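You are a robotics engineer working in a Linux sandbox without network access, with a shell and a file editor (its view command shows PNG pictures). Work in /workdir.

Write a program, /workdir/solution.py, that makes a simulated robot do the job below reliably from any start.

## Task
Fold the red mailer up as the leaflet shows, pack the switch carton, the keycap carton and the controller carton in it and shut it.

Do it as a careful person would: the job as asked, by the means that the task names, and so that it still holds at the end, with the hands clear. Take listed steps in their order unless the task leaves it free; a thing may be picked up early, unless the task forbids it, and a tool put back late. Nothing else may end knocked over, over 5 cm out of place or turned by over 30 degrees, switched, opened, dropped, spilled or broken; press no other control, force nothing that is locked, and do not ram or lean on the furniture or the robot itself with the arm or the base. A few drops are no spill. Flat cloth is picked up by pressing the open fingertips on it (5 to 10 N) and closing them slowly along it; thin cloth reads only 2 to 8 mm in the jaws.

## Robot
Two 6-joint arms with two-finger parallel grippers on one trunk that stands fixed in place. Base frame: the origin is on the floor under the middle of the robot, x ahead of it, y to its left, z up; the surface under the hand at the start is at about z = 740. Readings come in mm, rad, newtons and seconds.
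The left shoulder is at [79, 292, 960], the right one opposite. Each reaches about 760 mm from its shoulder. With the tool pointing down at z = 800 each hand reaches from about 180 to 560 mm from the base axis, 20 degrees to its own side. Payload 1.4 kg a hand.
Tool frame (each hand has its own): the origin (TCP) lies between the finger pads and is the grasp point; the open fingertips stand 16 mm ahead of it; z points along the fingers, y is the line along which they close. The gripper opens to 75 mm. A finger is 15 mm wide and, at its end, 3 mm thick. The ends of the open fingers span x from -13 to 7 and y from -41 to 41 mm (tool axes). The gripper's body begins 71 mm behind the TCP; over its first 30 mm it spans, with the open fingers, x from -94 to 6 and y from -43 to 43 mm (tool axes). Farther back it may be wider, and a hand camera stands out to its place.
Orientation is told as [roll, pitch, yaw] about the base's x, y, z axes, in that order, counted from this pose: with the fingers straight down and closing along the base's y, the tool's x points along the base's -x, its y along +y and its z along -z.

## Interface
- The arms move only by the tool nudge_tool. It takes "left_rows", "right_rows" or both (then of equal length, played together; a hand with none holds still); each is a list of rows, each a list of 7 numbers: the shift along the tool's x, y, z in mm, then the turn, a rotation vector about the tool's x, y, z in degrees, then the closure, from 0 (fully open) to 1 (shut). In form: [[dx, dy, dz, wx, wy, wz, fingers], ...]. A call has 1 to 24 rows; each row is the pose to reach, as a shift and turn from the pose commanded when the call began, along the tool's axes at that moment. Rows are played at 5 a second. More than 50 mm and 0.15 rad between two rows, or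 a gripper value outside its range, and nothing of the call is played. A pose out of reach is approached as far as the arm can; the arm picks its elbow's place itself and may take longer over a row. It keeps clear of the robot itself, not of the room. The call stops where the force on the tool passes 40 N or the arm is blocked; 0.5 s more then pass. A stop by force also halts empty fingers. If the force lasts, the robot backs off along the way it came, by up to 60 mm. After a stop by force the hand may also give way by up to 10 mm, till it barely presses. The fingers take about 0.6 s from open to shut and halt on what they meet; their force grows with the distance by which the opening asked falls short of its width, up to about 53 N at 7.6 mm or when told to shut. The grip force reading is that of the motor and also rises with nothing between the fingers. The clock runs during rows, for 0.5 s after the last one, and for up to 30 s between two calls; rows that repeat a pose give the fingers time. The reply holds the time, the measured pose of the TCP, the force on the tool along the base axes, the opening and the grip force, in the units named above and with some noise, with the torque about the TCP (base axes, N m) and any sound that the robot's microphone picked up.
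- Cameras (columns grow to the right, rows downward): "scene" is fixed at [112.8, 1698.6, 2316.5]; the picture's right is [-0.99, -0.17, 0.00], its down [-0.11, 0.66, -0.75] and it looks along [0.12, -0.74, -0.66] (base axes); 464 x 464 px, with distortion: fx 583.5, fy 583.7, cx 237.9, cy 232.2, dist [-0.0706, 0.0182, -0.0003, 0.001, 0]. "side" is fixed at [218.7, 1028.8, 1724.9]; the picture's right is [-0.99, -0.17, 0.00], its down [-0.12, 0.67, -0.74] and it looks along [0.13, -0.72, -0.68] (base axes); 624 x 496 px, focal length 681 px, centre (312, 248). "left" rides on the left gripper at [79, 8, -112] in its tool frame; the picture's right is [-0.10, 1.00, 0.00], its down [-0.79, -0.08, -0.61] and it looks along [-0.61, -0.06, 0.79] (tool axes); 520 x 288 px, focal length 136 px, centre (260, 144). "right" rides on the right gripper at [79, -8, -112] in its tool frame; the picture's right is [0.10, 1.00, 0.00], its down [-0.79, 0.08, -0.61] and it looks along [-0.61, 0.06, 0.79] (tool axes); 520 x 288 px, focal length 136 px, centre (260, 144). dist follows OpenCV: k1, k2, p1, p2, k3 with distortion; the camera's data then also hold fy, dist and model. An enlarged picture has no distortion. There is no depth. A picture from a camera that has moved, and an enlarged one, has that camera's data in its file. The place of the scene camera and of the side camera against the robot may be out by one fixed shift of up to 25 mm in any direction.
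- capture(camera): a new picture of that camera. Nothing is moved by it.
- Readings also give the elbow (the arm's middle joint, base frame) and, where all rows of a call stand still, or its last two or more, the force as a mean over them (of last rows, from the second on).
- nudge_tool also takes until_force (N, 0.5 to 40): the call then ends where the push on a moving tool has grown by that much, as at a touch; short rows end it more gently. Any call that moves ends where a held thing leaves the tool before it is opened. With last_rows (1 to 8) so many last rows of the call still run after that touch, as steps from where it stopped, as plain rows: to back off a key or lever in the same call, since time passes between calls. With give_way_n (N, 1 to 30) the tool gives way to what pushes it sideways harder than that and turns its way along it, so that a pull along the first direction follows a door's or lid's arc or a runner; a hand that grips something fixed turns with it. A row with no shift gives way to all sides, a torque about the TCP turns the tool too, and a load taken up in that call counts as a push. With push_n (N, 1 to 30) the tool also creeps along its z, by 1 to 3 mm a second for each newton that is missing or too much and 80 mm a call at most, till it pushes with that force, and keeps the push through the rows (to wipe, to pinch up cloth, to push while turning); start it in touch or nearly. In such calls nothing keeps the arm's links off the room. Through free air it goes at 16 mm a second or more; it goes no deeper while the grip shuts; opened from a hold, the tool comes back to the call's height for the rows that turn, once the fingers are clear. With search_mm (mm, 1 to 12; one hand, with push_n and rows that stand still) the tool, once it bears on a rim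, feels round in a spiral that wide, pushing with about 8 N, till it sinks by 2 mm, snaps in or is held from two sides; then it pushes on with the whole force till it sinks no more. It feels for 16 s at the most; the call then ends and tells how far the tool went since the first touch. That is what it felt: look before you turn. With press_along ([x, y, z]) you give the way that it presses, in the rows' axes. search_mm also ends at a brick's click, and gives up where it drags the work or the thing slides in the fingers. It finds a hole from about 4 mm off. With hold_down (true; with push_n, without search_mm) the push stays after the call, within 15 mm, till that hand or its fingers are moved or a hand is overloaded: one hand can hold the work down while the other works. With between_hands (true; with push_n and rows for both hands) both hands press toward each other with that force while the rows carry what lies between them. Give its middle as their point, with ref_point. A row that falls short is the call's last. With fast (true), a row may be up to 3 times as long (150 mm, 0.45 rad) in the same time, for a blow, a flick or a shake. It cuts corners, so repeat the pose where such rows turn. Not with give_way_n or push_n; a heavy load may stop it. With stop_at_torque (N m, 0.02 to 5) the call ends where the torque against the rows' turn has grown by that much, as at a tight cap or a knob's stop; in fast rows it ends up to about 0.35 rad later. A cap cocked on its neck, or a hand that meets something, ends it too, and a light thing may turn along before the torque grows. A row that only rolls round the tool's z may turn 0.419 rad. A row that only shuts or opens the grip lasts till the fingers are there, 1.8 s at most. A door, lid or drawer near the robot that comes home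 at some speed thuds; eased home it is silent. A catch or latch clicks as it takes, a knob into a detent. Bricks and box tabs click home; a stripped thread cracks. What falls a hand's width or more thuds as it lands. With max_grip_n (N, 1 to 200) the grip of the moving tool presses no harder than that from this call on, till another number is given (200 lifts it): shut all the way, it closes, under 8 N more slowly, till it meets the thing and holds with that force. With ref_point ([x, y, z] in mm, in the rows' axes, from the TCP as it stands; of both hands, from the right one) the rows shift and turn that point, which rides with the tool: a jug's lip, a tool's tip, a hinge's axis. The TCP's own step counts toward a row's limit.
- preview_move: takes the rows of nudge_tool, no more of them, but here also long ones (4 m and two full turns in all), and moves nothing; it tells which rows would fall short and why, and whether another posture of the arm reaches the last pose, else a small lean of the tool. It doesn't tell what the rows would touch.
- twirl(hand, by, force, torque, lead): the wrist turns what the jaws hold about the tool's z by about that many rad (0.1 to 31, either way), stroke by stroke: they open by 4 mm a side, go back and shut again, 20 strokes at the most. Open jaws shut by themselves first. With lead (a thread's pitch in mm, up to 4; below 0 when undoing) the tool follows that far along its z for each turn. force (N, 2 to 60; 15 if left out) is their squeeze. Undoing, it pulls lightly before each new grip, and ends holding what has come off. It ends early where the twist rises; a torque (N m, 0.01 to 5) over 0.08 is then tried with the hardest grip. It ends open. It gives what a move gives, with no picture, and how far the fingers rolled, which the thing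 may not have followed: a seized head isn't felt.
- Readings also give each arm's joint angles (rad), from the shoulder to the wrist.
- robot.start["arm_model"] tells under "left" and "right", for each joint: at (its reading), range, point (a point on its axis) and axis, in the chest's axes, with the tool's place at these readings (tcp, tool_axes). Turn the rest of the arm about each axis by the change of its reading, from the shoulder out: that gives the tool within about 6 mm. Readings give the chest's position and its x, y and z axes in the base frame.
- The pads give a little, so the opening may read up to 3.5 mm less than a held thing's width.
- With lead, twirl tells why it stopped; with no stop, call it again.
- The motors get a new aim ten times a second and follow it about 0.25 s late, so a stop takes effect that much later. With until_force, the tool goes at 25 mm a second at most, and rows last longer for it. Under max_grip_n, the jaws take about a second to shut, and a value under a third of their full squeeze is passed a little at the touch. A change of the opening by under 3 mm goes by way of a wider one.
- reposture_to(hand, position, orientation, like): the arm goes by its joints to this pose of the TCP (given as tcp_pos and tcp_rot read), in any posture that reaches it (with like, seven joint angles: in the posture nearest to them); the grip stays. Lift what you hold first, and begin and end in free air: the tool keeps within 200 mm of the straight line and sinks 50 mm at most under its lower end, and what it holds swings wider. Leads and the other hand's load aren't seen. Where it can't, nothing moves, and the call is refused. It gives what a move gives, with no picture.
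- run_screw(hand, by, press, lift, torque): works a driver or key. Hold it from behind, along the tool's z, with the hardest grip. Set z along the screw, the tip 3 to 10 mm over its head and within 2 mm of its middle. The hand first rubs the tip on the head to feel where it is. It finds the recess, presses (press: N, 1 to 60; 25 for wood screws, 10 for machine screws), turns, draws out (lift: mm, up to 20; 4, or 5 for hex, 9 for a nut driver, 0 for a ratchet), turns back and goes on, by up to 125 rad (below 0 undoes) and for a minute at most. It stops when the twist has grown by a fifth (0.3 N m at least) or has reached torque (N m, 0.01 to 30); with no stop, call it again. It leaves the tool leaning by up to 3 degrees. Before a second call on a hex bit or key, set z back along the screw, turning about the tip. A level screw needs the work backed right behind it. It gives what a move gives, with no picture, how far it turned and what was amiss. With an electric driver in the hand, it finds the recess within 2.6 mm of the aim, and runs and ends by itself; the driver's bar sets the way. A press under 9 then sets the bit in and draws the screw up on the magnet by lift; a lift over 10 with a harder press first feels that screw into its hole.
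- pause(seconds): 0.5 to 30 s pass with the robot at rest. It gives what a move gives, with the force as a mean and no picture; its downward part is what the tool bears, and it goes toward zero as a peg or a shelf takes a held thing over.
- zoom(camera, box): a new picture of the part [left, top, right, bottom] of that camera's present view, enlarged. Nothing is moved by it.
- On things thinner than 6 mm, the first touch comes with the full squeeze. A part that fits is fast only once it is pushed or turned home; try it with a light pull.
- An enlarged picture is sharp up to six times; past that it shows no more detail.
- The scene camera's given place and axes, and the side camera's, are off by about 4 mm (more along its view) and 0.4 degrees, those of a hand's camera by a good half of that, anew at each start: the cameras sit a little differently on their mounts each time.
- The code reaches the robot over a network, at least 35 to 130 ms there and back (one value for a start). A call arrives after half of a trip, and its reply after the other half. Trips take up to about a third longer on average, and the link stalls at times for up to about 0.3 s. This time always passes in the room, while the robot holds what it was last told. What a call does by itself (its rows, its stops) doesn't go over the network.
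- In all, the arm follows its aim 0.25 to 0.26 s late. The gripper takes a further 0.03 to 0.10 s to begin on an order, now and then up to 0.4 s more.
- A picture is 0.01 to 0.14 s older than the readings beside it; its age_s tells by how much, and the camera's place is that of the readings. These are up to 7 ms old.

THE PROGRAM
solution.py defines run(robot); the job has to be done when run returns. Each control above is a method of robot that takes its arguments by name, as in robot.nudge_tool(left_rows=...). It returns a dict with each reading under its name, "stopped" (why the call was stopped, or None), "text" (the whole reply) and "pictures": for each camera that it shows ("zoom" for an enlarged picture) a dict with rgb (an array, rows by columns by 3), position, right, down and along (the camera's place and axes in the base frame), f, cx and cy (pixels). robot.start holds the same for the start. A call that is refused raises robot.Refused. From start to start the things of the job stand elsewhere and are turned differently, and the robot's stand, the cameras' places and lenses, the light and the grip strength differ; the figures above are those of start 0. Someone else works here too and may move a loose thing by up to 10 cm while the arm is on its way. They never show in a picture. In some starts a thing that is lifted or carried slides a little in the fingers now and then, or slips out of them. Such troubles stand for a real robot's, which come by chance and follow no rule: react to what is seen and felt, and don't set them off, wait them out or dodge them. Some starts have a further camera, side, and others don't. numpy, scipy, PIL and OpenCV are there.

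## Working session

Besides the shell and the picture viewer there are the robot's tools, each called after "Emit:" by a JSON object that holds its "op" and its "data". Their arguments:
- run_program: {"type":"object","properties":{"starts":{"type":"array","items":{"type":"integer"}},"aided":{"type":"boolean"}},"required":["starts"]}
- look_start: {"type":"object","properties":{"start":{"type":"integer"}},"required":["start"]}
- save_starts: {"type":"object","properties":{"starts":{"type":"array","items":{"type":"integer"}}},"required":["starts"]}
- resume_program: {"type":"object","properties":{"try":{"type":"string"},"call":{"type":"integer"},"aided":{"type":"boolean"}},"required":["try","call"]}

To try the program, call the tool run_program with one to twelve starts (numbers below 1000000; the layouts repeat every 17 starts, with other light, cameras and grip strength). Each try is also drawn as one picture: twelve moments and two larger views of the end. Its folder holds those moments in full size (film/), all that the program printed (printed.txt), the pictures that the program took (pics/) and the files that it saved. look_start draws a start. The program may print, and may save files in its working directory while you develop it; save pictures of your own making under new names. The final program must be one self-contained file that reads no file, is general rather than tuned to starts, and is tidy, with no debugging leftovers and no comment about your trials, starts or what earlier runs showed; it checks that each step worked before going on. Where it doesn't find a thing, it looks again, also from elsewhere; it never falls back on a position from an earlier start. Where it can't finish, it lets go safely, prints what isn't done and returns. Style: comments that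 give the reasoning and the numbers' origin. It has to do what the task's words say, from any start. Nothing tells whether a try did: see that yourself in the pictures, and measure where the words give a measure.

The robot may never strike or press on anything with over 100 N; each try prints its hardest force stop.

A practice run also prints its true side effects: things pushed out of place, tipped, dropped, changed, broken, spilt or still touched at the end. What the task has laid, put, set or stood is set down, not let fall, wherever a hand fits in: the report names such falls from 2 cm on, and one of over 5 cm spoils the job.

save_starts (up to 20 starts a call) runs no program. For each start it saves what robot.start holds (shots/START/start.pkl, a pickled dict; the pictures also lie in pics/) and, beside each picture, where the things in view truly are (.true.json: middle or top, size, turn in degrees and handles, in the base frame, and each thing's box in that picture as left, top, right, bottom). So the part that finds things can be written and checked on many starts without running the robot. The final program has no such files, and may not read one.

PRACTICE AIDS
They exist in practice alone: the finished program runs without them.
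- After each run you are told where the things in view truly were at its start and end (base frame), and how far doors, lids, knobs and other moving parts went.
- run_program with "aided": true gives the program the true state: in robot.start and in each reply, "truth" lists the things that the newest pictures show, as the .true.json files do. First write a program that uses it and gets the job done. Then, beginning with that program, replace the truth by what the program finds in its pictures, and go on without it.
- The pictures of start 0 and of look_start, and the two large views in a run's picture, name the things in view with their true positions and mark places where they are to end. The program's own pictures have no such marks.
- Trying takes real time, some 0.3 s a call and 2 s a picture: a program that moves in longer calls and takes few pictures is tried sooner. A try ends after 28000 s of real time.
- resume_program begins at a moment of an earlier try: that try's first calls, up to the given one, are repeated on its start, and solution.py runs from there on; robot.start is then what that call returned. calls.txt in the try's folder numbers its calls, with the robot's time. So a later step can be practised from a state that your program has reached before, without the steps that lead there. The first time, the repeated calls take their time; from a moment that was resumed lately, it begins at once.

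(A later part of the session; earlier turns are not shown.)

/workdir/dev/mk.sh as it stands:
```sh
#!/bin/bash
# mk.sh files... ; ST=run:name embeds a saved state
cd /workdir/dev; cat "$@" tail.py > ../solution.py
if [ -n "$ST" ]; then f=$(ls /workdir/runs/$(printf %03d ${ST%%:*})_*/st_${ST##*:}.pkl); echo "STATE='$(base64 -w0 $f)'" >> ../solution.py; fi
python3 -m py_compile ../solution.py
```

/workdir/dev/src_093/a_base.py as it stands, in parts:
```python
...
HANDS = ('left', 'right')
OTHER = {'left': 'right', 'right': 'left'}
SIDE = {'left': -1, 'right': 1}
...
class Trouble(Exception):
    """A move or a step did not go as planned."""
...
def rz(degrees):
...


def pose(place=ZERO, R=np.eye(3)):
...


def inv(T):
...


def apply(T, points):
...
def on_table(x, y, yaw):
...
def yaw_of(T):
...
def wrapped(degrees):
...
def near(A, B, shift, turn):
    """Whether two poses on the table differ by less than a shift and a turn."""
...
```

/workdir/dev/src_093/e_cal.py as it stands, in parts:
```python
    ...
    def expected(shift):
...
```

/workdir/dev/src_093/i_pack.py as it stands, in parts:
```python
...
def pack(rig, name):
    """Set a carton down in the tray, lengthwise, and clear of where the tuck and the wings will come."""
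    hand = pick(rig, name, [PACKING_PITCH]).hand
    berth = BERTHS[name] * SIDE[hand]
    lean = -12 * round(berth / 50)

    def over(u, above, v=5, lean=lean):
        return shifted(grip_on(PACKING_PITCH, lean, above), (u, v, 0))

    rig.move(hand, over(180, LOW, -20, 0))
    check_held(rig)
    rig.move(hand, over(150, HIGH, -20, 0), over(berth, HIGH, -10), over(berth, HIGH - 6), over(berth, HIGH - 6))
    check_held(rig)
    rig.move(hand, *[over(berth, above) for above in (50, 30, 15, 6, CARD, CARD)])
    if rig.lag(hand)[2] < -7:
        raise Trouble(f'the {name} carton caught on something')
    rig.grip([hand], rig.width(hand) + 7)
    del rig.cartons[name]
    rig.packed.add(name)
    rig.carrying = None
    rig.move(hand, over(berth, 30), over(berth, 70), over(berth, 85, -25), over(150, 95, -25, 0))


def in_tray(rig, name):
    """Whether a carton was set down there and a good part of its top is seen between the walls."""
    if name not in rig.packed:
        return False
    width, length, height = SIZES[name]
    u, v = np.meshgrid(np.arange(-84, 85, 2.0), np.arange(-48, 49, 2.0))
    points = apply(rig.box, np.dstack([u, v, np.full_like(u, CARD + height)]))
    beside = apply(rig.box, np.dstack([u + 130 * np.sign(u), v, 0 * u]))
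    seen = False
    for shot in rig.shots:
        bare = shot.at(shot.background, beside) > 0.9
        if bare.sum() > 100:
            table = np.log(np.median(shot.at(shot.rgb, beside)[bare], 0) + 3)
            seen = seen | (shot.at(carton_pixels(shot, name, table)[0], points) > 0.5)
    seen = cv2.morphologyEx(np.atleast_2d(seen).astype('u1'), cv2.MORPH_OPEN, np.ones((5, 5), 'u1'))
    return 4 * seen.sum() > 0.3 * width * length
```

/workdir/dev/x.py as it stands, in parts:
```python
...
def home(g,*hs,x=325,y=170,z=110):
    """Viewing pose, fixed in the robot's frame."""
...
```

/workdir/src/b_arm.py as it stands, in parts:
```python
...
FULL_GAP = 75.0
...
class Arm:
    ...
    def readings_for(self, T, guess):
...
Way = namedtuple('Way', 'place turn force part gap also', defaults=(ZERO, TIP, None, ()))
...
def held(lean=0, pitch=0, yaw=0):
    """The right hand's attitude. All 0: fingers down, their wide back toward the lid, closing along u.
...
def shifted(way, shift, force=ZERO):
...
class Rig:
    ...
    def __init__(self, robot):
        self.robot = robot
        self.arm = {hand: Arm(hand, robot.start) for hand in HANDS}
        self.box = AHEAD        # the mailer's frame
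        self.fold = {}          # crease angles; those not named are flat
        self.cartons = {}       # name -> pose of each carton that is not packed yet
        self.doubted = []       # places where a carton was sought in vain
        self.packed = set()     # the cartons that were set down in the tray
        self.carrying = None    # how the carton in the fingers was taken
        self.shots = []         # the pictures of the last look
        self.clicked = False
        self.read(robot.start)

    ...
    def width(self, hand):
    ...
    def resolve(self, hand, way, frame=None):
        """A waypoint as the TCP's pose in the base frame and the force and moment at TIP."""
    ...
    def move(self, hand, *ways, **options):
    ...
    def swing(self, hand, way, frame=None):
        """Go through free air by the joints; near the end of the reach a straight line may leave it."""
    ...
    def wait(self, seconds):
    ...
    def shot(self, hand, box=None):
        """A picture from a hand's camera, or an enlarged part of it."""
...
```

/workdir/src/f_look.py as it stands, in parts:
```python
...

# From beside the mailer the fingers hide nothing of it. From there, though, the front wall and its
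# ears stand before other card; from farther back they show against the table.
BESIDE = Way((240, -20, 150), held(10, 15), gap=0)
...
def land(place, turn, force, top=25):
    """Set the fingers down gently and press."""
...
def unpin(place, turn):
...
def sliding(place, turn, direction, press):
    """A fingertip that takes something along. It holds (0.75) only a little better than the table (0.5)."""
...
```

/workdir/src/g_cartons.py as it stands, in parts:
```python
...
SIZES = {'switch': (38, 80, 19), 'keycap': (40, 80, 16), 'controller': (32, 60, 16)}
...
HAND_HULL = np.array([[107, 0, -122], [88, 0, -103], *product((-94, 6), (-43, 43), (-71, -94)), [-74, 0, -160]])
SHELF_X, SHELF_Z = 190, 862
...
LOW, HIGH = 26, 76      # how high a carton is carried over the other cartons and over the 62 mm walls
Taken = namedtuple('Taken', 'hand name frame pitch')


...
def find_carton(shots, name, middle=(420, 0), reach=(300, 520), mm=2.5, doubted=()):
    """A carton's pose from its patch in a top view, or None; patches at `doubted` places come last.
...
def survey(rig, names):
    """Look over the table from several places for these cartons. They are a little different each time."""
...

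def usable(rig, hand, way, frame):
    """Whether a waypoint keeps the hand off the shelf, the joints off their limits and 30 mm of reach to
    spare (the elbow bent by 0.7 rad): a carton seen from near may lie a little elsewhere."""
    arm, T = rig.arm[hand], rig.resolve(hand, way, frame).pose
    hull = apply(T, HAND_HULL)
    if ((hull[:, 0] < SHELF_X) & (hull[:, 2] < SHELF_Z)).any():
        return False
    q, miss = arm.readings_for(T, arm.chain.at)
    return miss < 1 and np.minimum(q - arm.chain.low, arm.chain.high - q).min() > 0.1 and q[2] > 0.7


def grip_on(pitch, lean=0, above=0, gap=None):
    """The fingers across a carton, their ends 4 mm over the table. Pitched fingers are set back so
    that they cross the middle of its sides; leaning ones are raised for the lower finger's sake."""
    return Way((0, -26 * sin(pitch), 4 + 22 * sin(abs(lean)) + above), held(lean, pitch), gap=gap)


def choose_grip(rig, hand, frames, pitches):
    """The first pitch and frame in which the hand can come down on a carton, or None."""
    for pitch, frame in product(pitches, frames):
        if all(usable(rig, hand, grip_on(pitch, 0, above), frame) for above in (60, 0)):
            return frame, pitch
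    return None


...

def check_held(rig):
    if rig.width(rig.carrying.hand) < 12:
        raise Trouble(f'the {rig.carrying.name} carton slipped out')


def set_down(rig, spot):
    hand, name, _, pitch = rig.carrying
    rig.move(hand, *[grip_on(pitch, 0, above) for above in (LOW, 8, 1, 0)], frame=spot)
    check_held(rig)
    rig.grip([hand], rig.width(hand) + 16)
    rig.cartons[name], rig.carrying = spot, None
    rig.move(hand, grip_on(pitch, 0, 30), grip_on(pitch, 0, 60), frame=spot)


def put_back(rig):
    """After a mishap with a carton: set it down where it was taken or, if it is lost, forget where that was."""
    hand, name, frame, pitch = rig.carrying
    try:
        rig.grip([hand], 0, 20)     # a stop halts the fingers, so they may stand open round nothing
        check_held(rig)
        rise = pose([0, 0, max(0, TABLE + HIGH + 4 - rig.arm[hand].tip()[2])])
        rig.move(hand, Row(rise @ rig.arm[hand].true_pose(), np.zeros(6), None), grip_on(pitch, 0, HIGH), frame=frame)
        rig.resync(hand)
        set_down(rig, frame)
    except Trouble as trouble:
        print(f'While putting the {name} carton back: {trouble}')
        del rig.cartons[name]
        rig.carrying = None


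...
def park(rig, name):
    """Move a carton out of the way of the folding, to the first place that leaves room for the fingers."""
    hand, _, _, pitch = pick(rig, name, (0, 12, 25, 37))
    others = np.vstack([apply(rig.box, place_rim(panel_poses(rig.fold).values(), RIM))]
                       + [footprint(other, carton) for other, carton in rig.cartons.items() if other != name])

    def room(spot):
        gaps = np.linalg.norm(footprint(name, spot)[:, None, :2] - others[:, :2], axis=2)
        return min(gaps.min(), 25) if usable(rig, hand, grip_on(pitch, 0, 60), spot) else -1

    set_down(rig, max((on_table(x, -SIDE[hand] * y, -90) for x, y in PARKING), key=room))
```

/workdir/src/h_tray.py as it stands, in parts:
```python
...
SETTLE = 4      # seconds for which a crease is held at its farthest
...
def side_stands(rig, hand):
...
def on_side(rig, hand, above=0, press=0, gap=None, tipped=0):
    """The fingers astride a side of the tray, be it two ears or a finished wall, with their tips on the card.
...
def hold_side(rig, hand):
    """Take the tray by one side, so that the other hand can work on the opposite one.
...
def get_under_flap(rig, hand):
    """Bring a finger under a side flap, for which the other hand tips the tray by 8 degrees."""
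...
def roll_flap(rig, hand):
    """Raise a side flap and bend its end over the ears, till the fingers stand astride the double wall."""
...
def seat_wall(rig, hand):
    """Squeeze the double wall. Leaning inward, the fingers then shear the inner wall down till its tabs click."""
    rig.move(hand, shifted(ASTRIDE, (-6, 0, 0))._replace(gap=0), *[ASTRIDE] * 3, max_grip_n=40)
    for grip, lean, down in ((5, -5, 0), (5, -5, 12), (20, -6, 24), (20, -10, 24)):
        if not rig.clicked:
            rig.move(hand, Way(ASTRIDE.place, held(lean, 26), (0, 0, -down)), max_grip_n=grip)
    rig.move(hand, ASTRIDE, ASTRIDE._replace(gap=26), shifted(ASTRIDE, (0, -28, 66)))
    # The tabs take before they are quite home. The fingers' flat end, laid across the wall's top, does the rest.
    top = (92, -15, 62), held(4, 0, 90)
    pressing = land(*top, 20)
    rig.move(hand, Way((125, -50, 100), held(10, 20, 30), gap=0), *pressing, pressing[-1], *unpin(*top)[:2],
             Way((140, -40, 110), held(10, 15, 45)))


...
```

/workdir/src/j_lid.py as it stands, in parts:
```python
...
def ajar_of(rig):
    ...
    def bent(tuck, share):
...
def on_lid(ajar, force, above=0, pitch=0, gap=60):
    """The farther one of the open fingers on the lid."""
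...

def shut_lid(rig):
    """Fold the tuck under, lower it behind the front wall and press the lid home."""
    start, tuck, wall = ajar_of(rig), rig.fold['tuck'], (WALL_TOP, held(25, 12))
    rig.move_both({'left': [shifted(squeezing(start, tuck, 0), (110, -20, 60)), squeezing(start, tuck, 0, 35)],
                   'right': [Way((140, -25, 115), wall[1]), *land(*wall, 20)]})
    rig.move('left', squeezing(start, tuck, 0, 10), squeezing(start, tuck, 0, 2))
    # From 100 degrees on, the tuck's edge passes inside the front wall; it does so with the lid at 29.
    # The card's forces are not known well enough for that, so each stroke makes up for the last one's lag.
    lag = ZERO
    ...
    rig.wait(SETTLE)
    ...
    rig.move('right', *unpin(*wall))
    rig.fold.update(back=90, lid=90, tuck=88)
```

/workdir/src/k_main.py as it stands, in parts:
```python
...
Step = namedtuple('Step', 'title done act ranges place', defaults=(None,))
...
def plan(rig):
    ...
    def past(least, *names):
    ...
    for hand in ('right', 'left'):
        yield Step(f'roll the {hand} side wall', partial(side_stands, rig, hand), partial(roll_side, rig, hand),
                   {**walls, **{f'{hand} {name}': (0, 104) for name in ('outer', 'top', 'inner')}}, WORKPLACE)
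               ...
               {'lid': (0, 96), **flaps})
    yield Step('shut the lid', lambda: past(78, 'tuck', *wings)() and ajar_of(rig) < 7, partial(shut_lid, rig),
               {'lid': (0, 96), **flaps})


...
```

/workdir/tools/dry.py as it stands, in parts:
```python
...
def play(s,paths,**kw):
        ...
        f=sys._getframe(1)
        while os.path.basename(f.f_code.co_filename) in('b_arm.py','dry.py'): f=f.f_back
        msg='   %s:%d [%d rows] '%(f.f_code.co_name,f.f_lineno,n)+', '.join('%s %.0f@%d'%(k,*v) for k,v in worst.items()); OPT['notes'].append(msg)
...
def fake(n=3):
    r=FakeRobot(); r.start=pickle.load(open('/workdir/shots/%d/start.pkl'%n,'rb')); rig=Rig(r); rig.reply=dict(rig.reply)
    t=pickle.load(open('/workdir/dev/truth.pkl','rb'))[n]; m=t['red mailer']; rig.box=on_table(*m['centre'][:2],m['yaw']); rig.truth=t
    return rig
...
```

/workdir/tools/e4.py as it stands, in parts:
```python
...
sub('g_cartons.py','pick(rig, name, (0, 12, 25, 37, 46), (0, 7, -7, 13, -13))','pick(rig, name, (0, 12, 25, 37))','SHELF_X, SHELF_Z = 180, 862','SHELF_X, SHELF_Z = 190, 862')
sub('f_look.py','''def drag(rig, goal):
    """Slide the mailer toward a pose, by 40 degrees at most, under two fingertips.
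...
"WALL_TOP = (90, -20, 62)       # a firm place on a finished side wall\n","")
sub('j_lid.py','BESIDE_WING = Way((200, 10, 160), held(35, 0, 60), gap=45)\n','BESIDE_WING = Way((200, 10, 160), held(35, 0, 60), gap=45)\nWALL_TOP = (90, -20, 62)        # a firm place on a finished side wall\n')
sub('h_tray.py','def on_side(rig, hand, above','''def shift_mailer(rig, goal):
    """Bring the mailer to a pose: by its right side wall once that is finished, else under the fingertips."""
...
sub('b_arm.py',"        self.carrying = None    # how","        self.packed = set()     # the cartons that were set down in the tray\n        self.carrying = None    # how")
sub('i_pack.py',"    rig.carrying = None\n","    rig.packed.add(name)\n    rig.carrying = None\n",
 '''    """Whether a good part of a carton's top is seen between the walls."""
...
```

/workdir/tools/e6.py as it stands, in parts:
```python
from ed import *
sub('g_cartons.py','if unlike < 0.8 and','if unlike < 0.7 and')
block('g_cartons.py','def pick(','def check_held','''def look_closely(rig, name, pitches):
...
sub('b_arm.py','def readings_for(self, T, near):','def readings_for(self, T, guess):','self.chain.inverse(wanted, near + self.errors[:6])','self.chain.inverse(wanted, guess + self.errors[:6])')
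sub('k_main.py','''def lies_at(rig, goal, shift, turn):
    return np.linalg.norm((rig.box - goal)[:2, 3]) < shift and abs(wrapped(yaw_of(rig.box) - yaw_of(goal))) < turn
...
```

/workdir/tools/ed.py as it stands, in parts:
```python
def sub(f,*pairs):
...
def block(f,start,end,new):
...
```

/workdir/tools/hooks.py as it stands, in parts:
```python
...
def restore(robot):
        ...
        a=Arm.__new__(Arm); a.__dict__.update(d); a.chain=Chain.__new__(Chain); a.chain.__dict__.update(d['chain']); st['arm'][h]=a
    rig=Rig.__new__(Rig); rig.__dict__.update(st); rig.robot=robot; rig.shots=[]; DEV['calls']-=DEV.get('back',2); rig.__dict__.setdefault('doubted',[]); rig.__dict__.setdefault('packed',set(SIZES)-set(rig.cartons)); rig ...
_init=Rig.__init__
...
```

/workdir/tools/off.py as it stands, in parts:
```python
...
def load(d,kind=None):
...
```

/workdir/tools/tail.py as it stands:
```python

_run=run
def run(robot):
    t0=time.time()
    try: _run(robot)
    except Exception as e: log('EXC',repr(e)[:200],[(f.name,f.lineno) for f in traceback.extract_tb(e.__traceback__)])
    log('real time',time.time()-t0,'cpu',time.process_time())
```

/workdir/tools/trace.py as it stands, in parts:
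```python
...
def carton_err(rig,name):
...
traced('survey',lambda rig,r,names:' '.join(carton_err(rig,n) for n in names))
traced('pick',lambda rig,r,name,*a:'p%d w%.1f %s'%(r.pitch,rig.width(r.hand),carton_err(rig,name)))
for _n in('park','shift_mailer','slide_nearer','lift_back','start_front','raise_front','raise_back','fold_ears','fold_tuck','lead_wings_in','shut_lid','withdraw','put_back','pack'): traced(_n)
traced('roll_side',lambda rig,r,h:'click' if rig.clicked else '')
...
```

```bash
cd /workdir/tools; cat > e_tmp.py <<'EOF'
from ed import *
block('g_cartons.py',"def usable(","def grip_on(",'''def usable(rig, hand, way, frame, bend=0.7):
    """Whether a waypoint keeps the hand off the shelf, the joints off their limits and the elbow bent.
    A bend of 0.7 rad leaves 30 mm of reach to spare: a carton seen from near may lie a little elsewhere."""
    arm, T = rig.arm[hand], rig.resolve(hand, way, frame).pose
    hull = apply(T, HAND_HULL)
    if ((hull[:, 0] < SHELF_X) & (hull[:, 2] < SHELF_Z)).any():
        return False
    q, miss = arm.readings_for(T, arm.chain.at)
    return miss < 1 and np.minimum(q - arm.chain.low, arm.chain.high - q).min() > 0.1 and q[2] > bend


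''')
block('g_cartons.py',"def choose_grip(","def check_held(",'''def choose_grip(rig, name, carton, pitches):
    """The first way in which a hand can take a carton or else lay a fingertip on it, or None.

    Closing fingers turn a carton square to themselves, so they may come 20 degrees askew.
    A fingertip that is pitched by more than 37 degrees has too little hold on it.
    """
    hand = 'left' if carton[1, 3] > 0 else 'right'
    ends = sorted((carton, carton @ pose(R=rz(180))), key=lambda frame: -frame[0, 1])
    grips = [Grip(hand, name, end @ pose(R=rz(skew)), pitch, min(SIZES[name][0] + 24 + 0.6 * abs(skew), FULL_GAP))
             for skew, pitch, end in product((0, -20, 20), pitches, ends)]
    touches = [Grip(hand, name, on_table(*carton[:2, 3], -90), pitch, 0) for pitch in (-16, 0, 25, 37)]
    for bend, grip in product((0.7, 0.35), grips + touches):
        ways = [grip_on(grip.pitch, 0, z) if grip.gap else Way((0, 0, 10 + z), held(0, grip.pitch)) for z in (60, 0)]
        if all(usable(rig, hand, way, grip.frame, bend) for way in ways):
            return grip
    return None


def slide_nearer(rig, grip):
    """Slide a carton under a fingertip, by up to 10 cm, toward where it can be taken whichever way it lies."""
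    carton, turn = rig.cartons[grip.name], held(0, grip.pitch)
    frame, top = on_table(*carton[:2, 3], -90), np.array([0, 0, SIZES[grip.name][2]])
    way = np.array([375 - abs(carton[1, 3]), 440 - carton[0, 3], 0])
    way *= min(1, 100 / np.linalg.norm(way))
    stroke = [sliding(top + share * way, turn, way, 5) for share in np.linspace(0.2, 1, 5)]
    rig.move(grip.hand, *land(top, turn, 5), *stroke, Way(top + way, turn), Way(top + way + [0, 0, 45], turn),
             frame=frame)
    rig.cartons[grip.name] = pose(frame[:3, :3] @ (way * [SIDE[grip.hand], 1, 1])) @ carton


def look_closely(rig, name, pitches):
    """Hover over a carton and see it from near. Tell the grip, or None if it does not lie as expected."""
    carton = rig.cartons.pop(name)
    grip = choose_grip(rig, name, carton, pitches)
    if grip:
        rig.swing(grip.hand, grip_on(grip.pitch, 0, 60, FULL_GAP), grip.frame)
        seen = find_carton([rig.shot(grip.hand, [160, 10, 360, 170])], name, carton[:2, 3], (90, 90), 1)
        if seen is not None:
            rig.cartons[name] = seen = seen @ pose(R=rz(180 * (seen[:3, 0] @ carton[:3, 0] < 0)))
            return grip._replace(frame=seen @ inv(carton) @ grip.frame) if near(seen, carton, 25, 15) else None
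    rig.doubted.append(carton[:2, 3])
    return None


def pick(rig, name, pitches):
    """Take a carton up, with a close look just before."""
    for _ in range(8):
        if name not in rig.cartons:
            survey(rig, [name])
        grip = name in rig.cartons and look_closely(rig, name, pitches)
        if grip and not grip.gap:
            slide_nearer(rig, grip)
        elif grip:
            hand, _, frame, pitch, gap = grip
            rig.move(hand, *[grip_on(pitch, 0, above, gap) for above in (28, 12, 0, 0)], frame=frame)
            rig.grip([hand], 0, 20)
            if 12 < rig.width(hand) < SIZES[name][0] + 6:
                rig.carrying = grip
                rig.move(hand, grip_on(pitch, 0, LOW), frame=frame)
                return grip
            rig.grip([hand], FULL_GAP)
            rig.move(hand, grip_on(pitch, 0, 60), frame=frame)
    raise Trouble(f'the {name} carton could not be found and picked up')


''')
sub('g_cartons.py',"Taken = namedtuple('Taken', 'hand name frame pitch')\n",
"# How a carton is taken: `gap` is the opening on the way down, or 0 for a fingertip on its top.\nGrip = namedtuple('Grip', 'hand name frame pitch gap')\n",
"    hand, name, _, pitch = rig.carrying\n","    hand, name, _, pitch, _ = rig.carrying\n",
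"    hand, name, frame, pitch = rig.carrying\n","    hand, name, frame, pitch, _ = rig.carrying\n",
"    hand, _, _, pitch = pick(rig, name, (0, 12, 25, 37))\n","    hand, _, _, pitch, _ = pick(rig, name, (0, 12, 25, 37, 46))     # any flatter, the camera would meet the table\n")
sub('b_arm.py',"        self.packed = set()     # the cartons that were set down in the tray\n",
"        self.brought = set()    # the cartons that have been carried over the tray\n        self.pressed = set()    # the side walls that have been pressed home\n")
sub('i_pack.py',"""    check_held(rig)
    rig.move(hand, over(150, HIGH""","""    check_held(rig)
    rig.brought.add(name)
    rig.move(hand, over(150, HIGH""",
"    rig.packed.add(name)\n","",
'''    """Whether a carton was set down there and a good part of its top is seen between the walls."""
    if name not in rig.packed:''','''    """Whether a carton was brought there and a good part of its top is seen between the walls."""
    if name not in rig.brought or name in rig.cartons:''')
block('h_tray.py',"    # The tabs take before they are quite home.",None,'''

def press_wall(rig, hand):
    """The tabs take before they are quite home. The fingers' flat end, laid across the wall's top, does the rest."""
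    top = (92, -15, 62), held(4, 0, 90)
    pressing = land(*top, 20)
    rig.move(hand, Way((125, -50, 100), held(10, 20, 30), gap=0), *pressing, pressing[-1], *unpin(*top)[:2],
             Way((140, -40, 110), held(10, 15, 45)))
    rig.pressed.add(hand)


def roll_side(rig, hand):
    """Make one side wall, while the other hand holds the tray by the opposite side."""
    other = OTHER[hand]
    rig.pressed.discard(hand)
    hold_side(rig, other)
    if not side_stands(rig, hand):
        get_under_flap(rig, hand)
        roll_flap(rig, hand)
        seat_wall(rig, hand)
    press_wall(rig, hand)
    rig.move(other, on_side(rig, other, 0, 2), on_side(rig, other, 2, gap=26), on_side(rig, other, 65),
             shifted(on_side(rig, other, 85), (25, -30, 0)), max_grip_n=200)
    finished = {'outer': 90, 'top': 81, 'inner': 99, 'front ear': 90, 'back ear': 90}
    rig.fold.update({f'{hand} {name}': angle for name, angle in finished.items()}, front=84, back=86)


def side_done(rig, hand):
    return side_stands(rig, hand) and hand in rig.pressed


''')
sub('j_lid.py','''def shut_lid(rig):
    """Fold the tuck under, lower it behind the front wall and press the lid home."""''','''def lead_tuck_in(rig):
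    """Fold the tuck under, lower it behind the front wall and press the lid down."""''',
'''    rig.fold.update(back=90, lid=90, tuck=88)
''','''    rig.fold.update(back=90, lid=90, tuck=88)


def press_lid(rig):
    """Press the lid home with the shut fingers. It goes with about 4 N."""
    def at(force, above=0):
        return on_lid(0, force, above, gap=0)

    rig.move('left', shifted(at(0), (110, -10, 70)), at(0, 45), at(0, 20), at(0, 8), at(4), at(10), at(10))
    rig.wait(SETTLE)
    rig.move('left', at(4), at(0), at(0, 15), at(0, 45))
    rig.fold.update(back=90, lid=90)
''')
sub('k_main.py',"partial(side_stands, rig, hand), partial(roll_side","partial(side_done, rig, hand), partial(roll_side",
'''    yield Step('shut the lid', lambda: past(78, 'tuck', *wings)() and ajar_of(rig) < 7, partial(shut_lid, rig),
               {'lid': (0, 96), **flaps})
''','''    # Outside the walls, tuck and wings would spring back to 60 degrees. A flush lid reads -1.
    inside, closing = past(78, 'tuck', *wings), {'front': (80, 88), 'lid': (0, 96), **flaps}
    yield Step('lead the tuck in', lambda: inside() and ajar_of(rig) < 20, partial(lead_tuck_in, rig), closing)
    yield Step('press the lid home', lambda: inside() and ajar_of(rig) < 2, partial(press_lid, rig), closing)
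''')
sub('f_look.py','''# From beside the mailer the fingers hide nothing of it. From there, though, the front wall and its
# ears stand before other card; from farther back they show against the table.''','''# From beside the mailer the fingers hide nothing of it. From there, though, the front wall, its ears
# and the edge of a nearly shut lid stand before other card; from farther back they show against the table.''')
sub('/workdir/tools/trace.py',"'shut_lid','withdraw'","'lead_tuck_in','press_lid','withdraw'",
"'p%d w%.1f %s'%(r.pitch,rig.width(r.hand),carton_err(rig,name))","'p%d g%d w%.1f %s'%(r.pitch,r.gap,rig.width(r.hand),carton_err(rig,name))")
sub('/workdir/tools/hooks.py',"rig.__dict__.setdefault('packed',set(SIZES)-set(rig.cartons));","rig.__dict__.setdefault('brought',set(SIZES)-set(rig.cartons)); rig.__dict__.setdefault('pressed',{h for h in HANDS if side_stands(rig,h)});")
EOF
python3 e_tmp.py; cat > t19.py <<'EOF'
from dry import *
import time
T=pickle.load(open('/workdir/dev/truth.pkl','rb'))
rig=fake(3)
for n in sorted(T):
    if n>16: break
    o=[]
    for k in SIZES:
        e=T[n][k+' carton']; s=''
        for dx in (0,15,40):
            c=on_table(e['centre'][0]+dx*(1 if e['centre'][0]>300 else -.5),e['centre'][1],e['yaw']-90); t=time.time()
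            g=choose_grip(rig,k,c,(0,12,25,37,46))
            s+=' p%d/%s'%(g.pitch,('%.0f'%(wrapped(2*(yaw_of(g.frame)-yaw_of(c)))/2)).replace('-0','0') if g.gap else 'T') if g else ' none'
        o.append('%s %4.0f %4.0f %-24s'%(k[0],*e['centre'][:2],s))
    print('%2d'%n,*o)
EOF
python3 t19.py; grep -n "def traced" -A22 hooks.py
```

```text
 0 s  330  392  p0/0 p0/0 p0/0          k  537 -183  p12/0 p12/0 p25/0       c  434 -224  p0/0 p0/0 p0/0         
 1 s  542  194  p0/0 p0/0 p25/0         k  513 -329  p0/0 p0/0 p12/0         c  401 -313  p0/0 p0/0 p0/0         
 2 s  582  276  p12/0 p25/0 p25/0       k  680 -217  p46/0 p46/0 p46/20      c  452 -271  p0/0 p0/0 p0/0         
 3 s  493  246  p0/0 p0/0 p0/0          k  352 -318  p0/0 p0/0 p0/0          c  471 -212  p0/0 p0/0 p0/0         
 4 s  428  232  p0/0 p0/0 p0/0          k  439 -286  p0/0 p0/0 p0/0          c  204 -381  p-16/T p-16/T p-16/T   
 5 s  464  201  p0/0 p0/0 p0/0          k  483 -429  p0/0 p0/0 p0/0          c  359 -440  p0/0 p0/0 p0/0         
 6 s  481  258  p0/0 p0/0 p0/0          k  305 -359  p0/0 p0/0 p0/0          c  474 -413  p0/0 p0/0 p0/0         
 7 s  564  121  p25/0 p25/0 p37/0       k  475 -419  p0/0 p0/0 p0/0          c  343 -302  p0/0 p0/0 p0/0         
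 8 s  546  211  p0/0 p0/0 p25/-20       k  482 -353  p0/0 p0/0 p0/0          c  521 -196  p12/0 p12/0 p12/0      
 9 s  326  309  p0/0 p0/0 p0/0          k  530 -195  p0/0 p0/0 p25/-20       c  358 -159  p0/0 p0/0 p0/0         
10 s  447  299  p0/0 p0/0 p0/0          k  494 -269  p0/0 p0/0 p0/0          c  220 -316  p0/-20 p0/-20 p-16/T   
11 s  415  351  p0/0 p0/0 p0/0          k  401 -231  p0/0 p0/0 p0/0          c  402 -333  p0/0 p0/0 p0/0         
12 s  469  347  p0/0 p0/0 p0/0          k  483 -300  p0/0 p0/0 p0/0          c  387 -328  p0/0 p0/0 p0/0         
13 s  605  250  p25/-20 p37/-20 p46/-20 k  465 -274  p0/0 p0/0 p0/0          c  263 -231  p0/0 p0/0 p0/0         
14 s  536  284  p12/0 p12/0 p12/0       k  541 -280  p12/0 p12/0 p12/0       c  357 -327  p0/0 p0/0 p0/0         
15 s  637  331  p46/0 p37/20 p46/20     k  496 -133  p0/0 p12/0 p12/0        c  586 -184  p25/0 p25/0 p25/0      
16 s  611  299  p25/20 p37/20 p46/20    k  521 -307  p0/0 p0/0 p12/0         c  425 -283  p0/0 p0/0 p0/0         
68:def traced(name,after=None):
69-    f=globals()[name]
70-    @functools.wraps(f)
71-    def g(rig,*a,**k):
72-        t=rig.reply['t']; c=DEV['calls']; old=DEV.get('tag'); DEV['tag']=name; txt=' '.join(str(x) for x in a if isinstance(x,(str,int,float)))
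73-        try: r=f(rig,*a,**k)
74-        except Trouble as e: log('XX',name,txt,'call',DEV['calls'],repr(e)[:150]); raise
75-        finally: DEV['tag']=old
76-        extra=after(rig,r,*a) if after else ''
77-        log('%s %s c%d t%.0f'%(name,txt,DEV['calls'],rig.reply['t']),extra or ''); return r
78-    globals()[name]=g
```

```bash
cd /workdir; ls; ls src tools; wc -l src/*.py; cat tools/mk.sh; cat tools/lg.sh
```

```text
__pycache__
dev
ortho0.py
pics
runs
shots
solution.py
src
start0
tools
src:
a_base.py
b_arm.py
c_model.py
d_see.py
e_cal.py
f_look.py
g_cartons.py
h_tray.py
i_pack.py
j_lid.py
k_main.py

tools:
cv.py
dry.py
e1.py
e2.py
e3.py
e4.py
e5.py
e6.py
e_tmp.py
ed.py
full.py
hooks.py
lg.sh
lidv.py
looks.py
mk.sh
mv.py
o1.py
off.py
rl.sh
t1.py
t10.py
t11.py
t12.py
t13.py
t14.py
t15.py
t16.py
t17.py
t18.py
t19.py
t2.py
t20.py
t3.py
t4.py
t5.py
t6.py
t7.py
t8.py
t9.py
tail.py
trace.py
v1.py
v2.py
x1.py
x2.py
x3.py
x4.py
x5.py
x6.py
x7.py
x8.py
  116 src/a_base.py
  285 src/b_arm.py
   82 src/c_model.py
  170 src/d_see.py
  101 src/e_cal.py
  142 src/f_look.py
  204 src/g_cartons.py
  313 src/h_tray.py
   50 src/i_pack.py
  134 src/j_lid.py
   95 src/k_main.py
 1692 total
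#!/bin/bash
# mk.sh [experiment.py [run:state ...]] ; no argument: the final program
cd /workdir
if [ -z "$1" ]; then cat src/*.py > solution.py; else
cat src/*.py tools/hooks.py tools/trace.py tools/$1 tools/tail.py > solution.py; shift
if [ -n "$1" ]; then s=""; for a in "$@"; do s="$s $(base64 -w0 runs/${a%%:*}/st_${a##*:}.pkl)"; done; echo "STATE='$s'" >> solution.py; fi; fi
python3 -m py_compile solution.py
#!/bin/bash
# lg.sh run [from-step]
D=/workdir/runs/$1; [ -d $D ] || D="$D*"; for d in $D; do echo "#### $(basename $d)"; awk -v s="${2:-0}" 's==0||f{print} $0~"= st "s" "{f=1}' $d/log.txt | grep -v "^park\|^shift_mailer  c\|real time\|^withdraw\|^put_back\|!! call [0-9]* stopped" | sed 's/ the commanded pose is now the measured one//; s/None \[//; s/Trouble(//; s/ (the readings are from.*//; s/the force on the tool passed its limit at//; s/ err [-0-9. ]*|//; s/ [lr][ti]=[0-9/?-]*//g; s/ t[0-9]* / /' | awk '/^   = st/{printf " [st%s]",$3; next} /^look/{sub(/^look +/,""); printf " > %s",$0; next} /heard/{printf " <%s %s>",$3,$5; next} {printf "\n%s",$0}' | tr -d "']" | cut -c1-${W:-200}; echo; done
```

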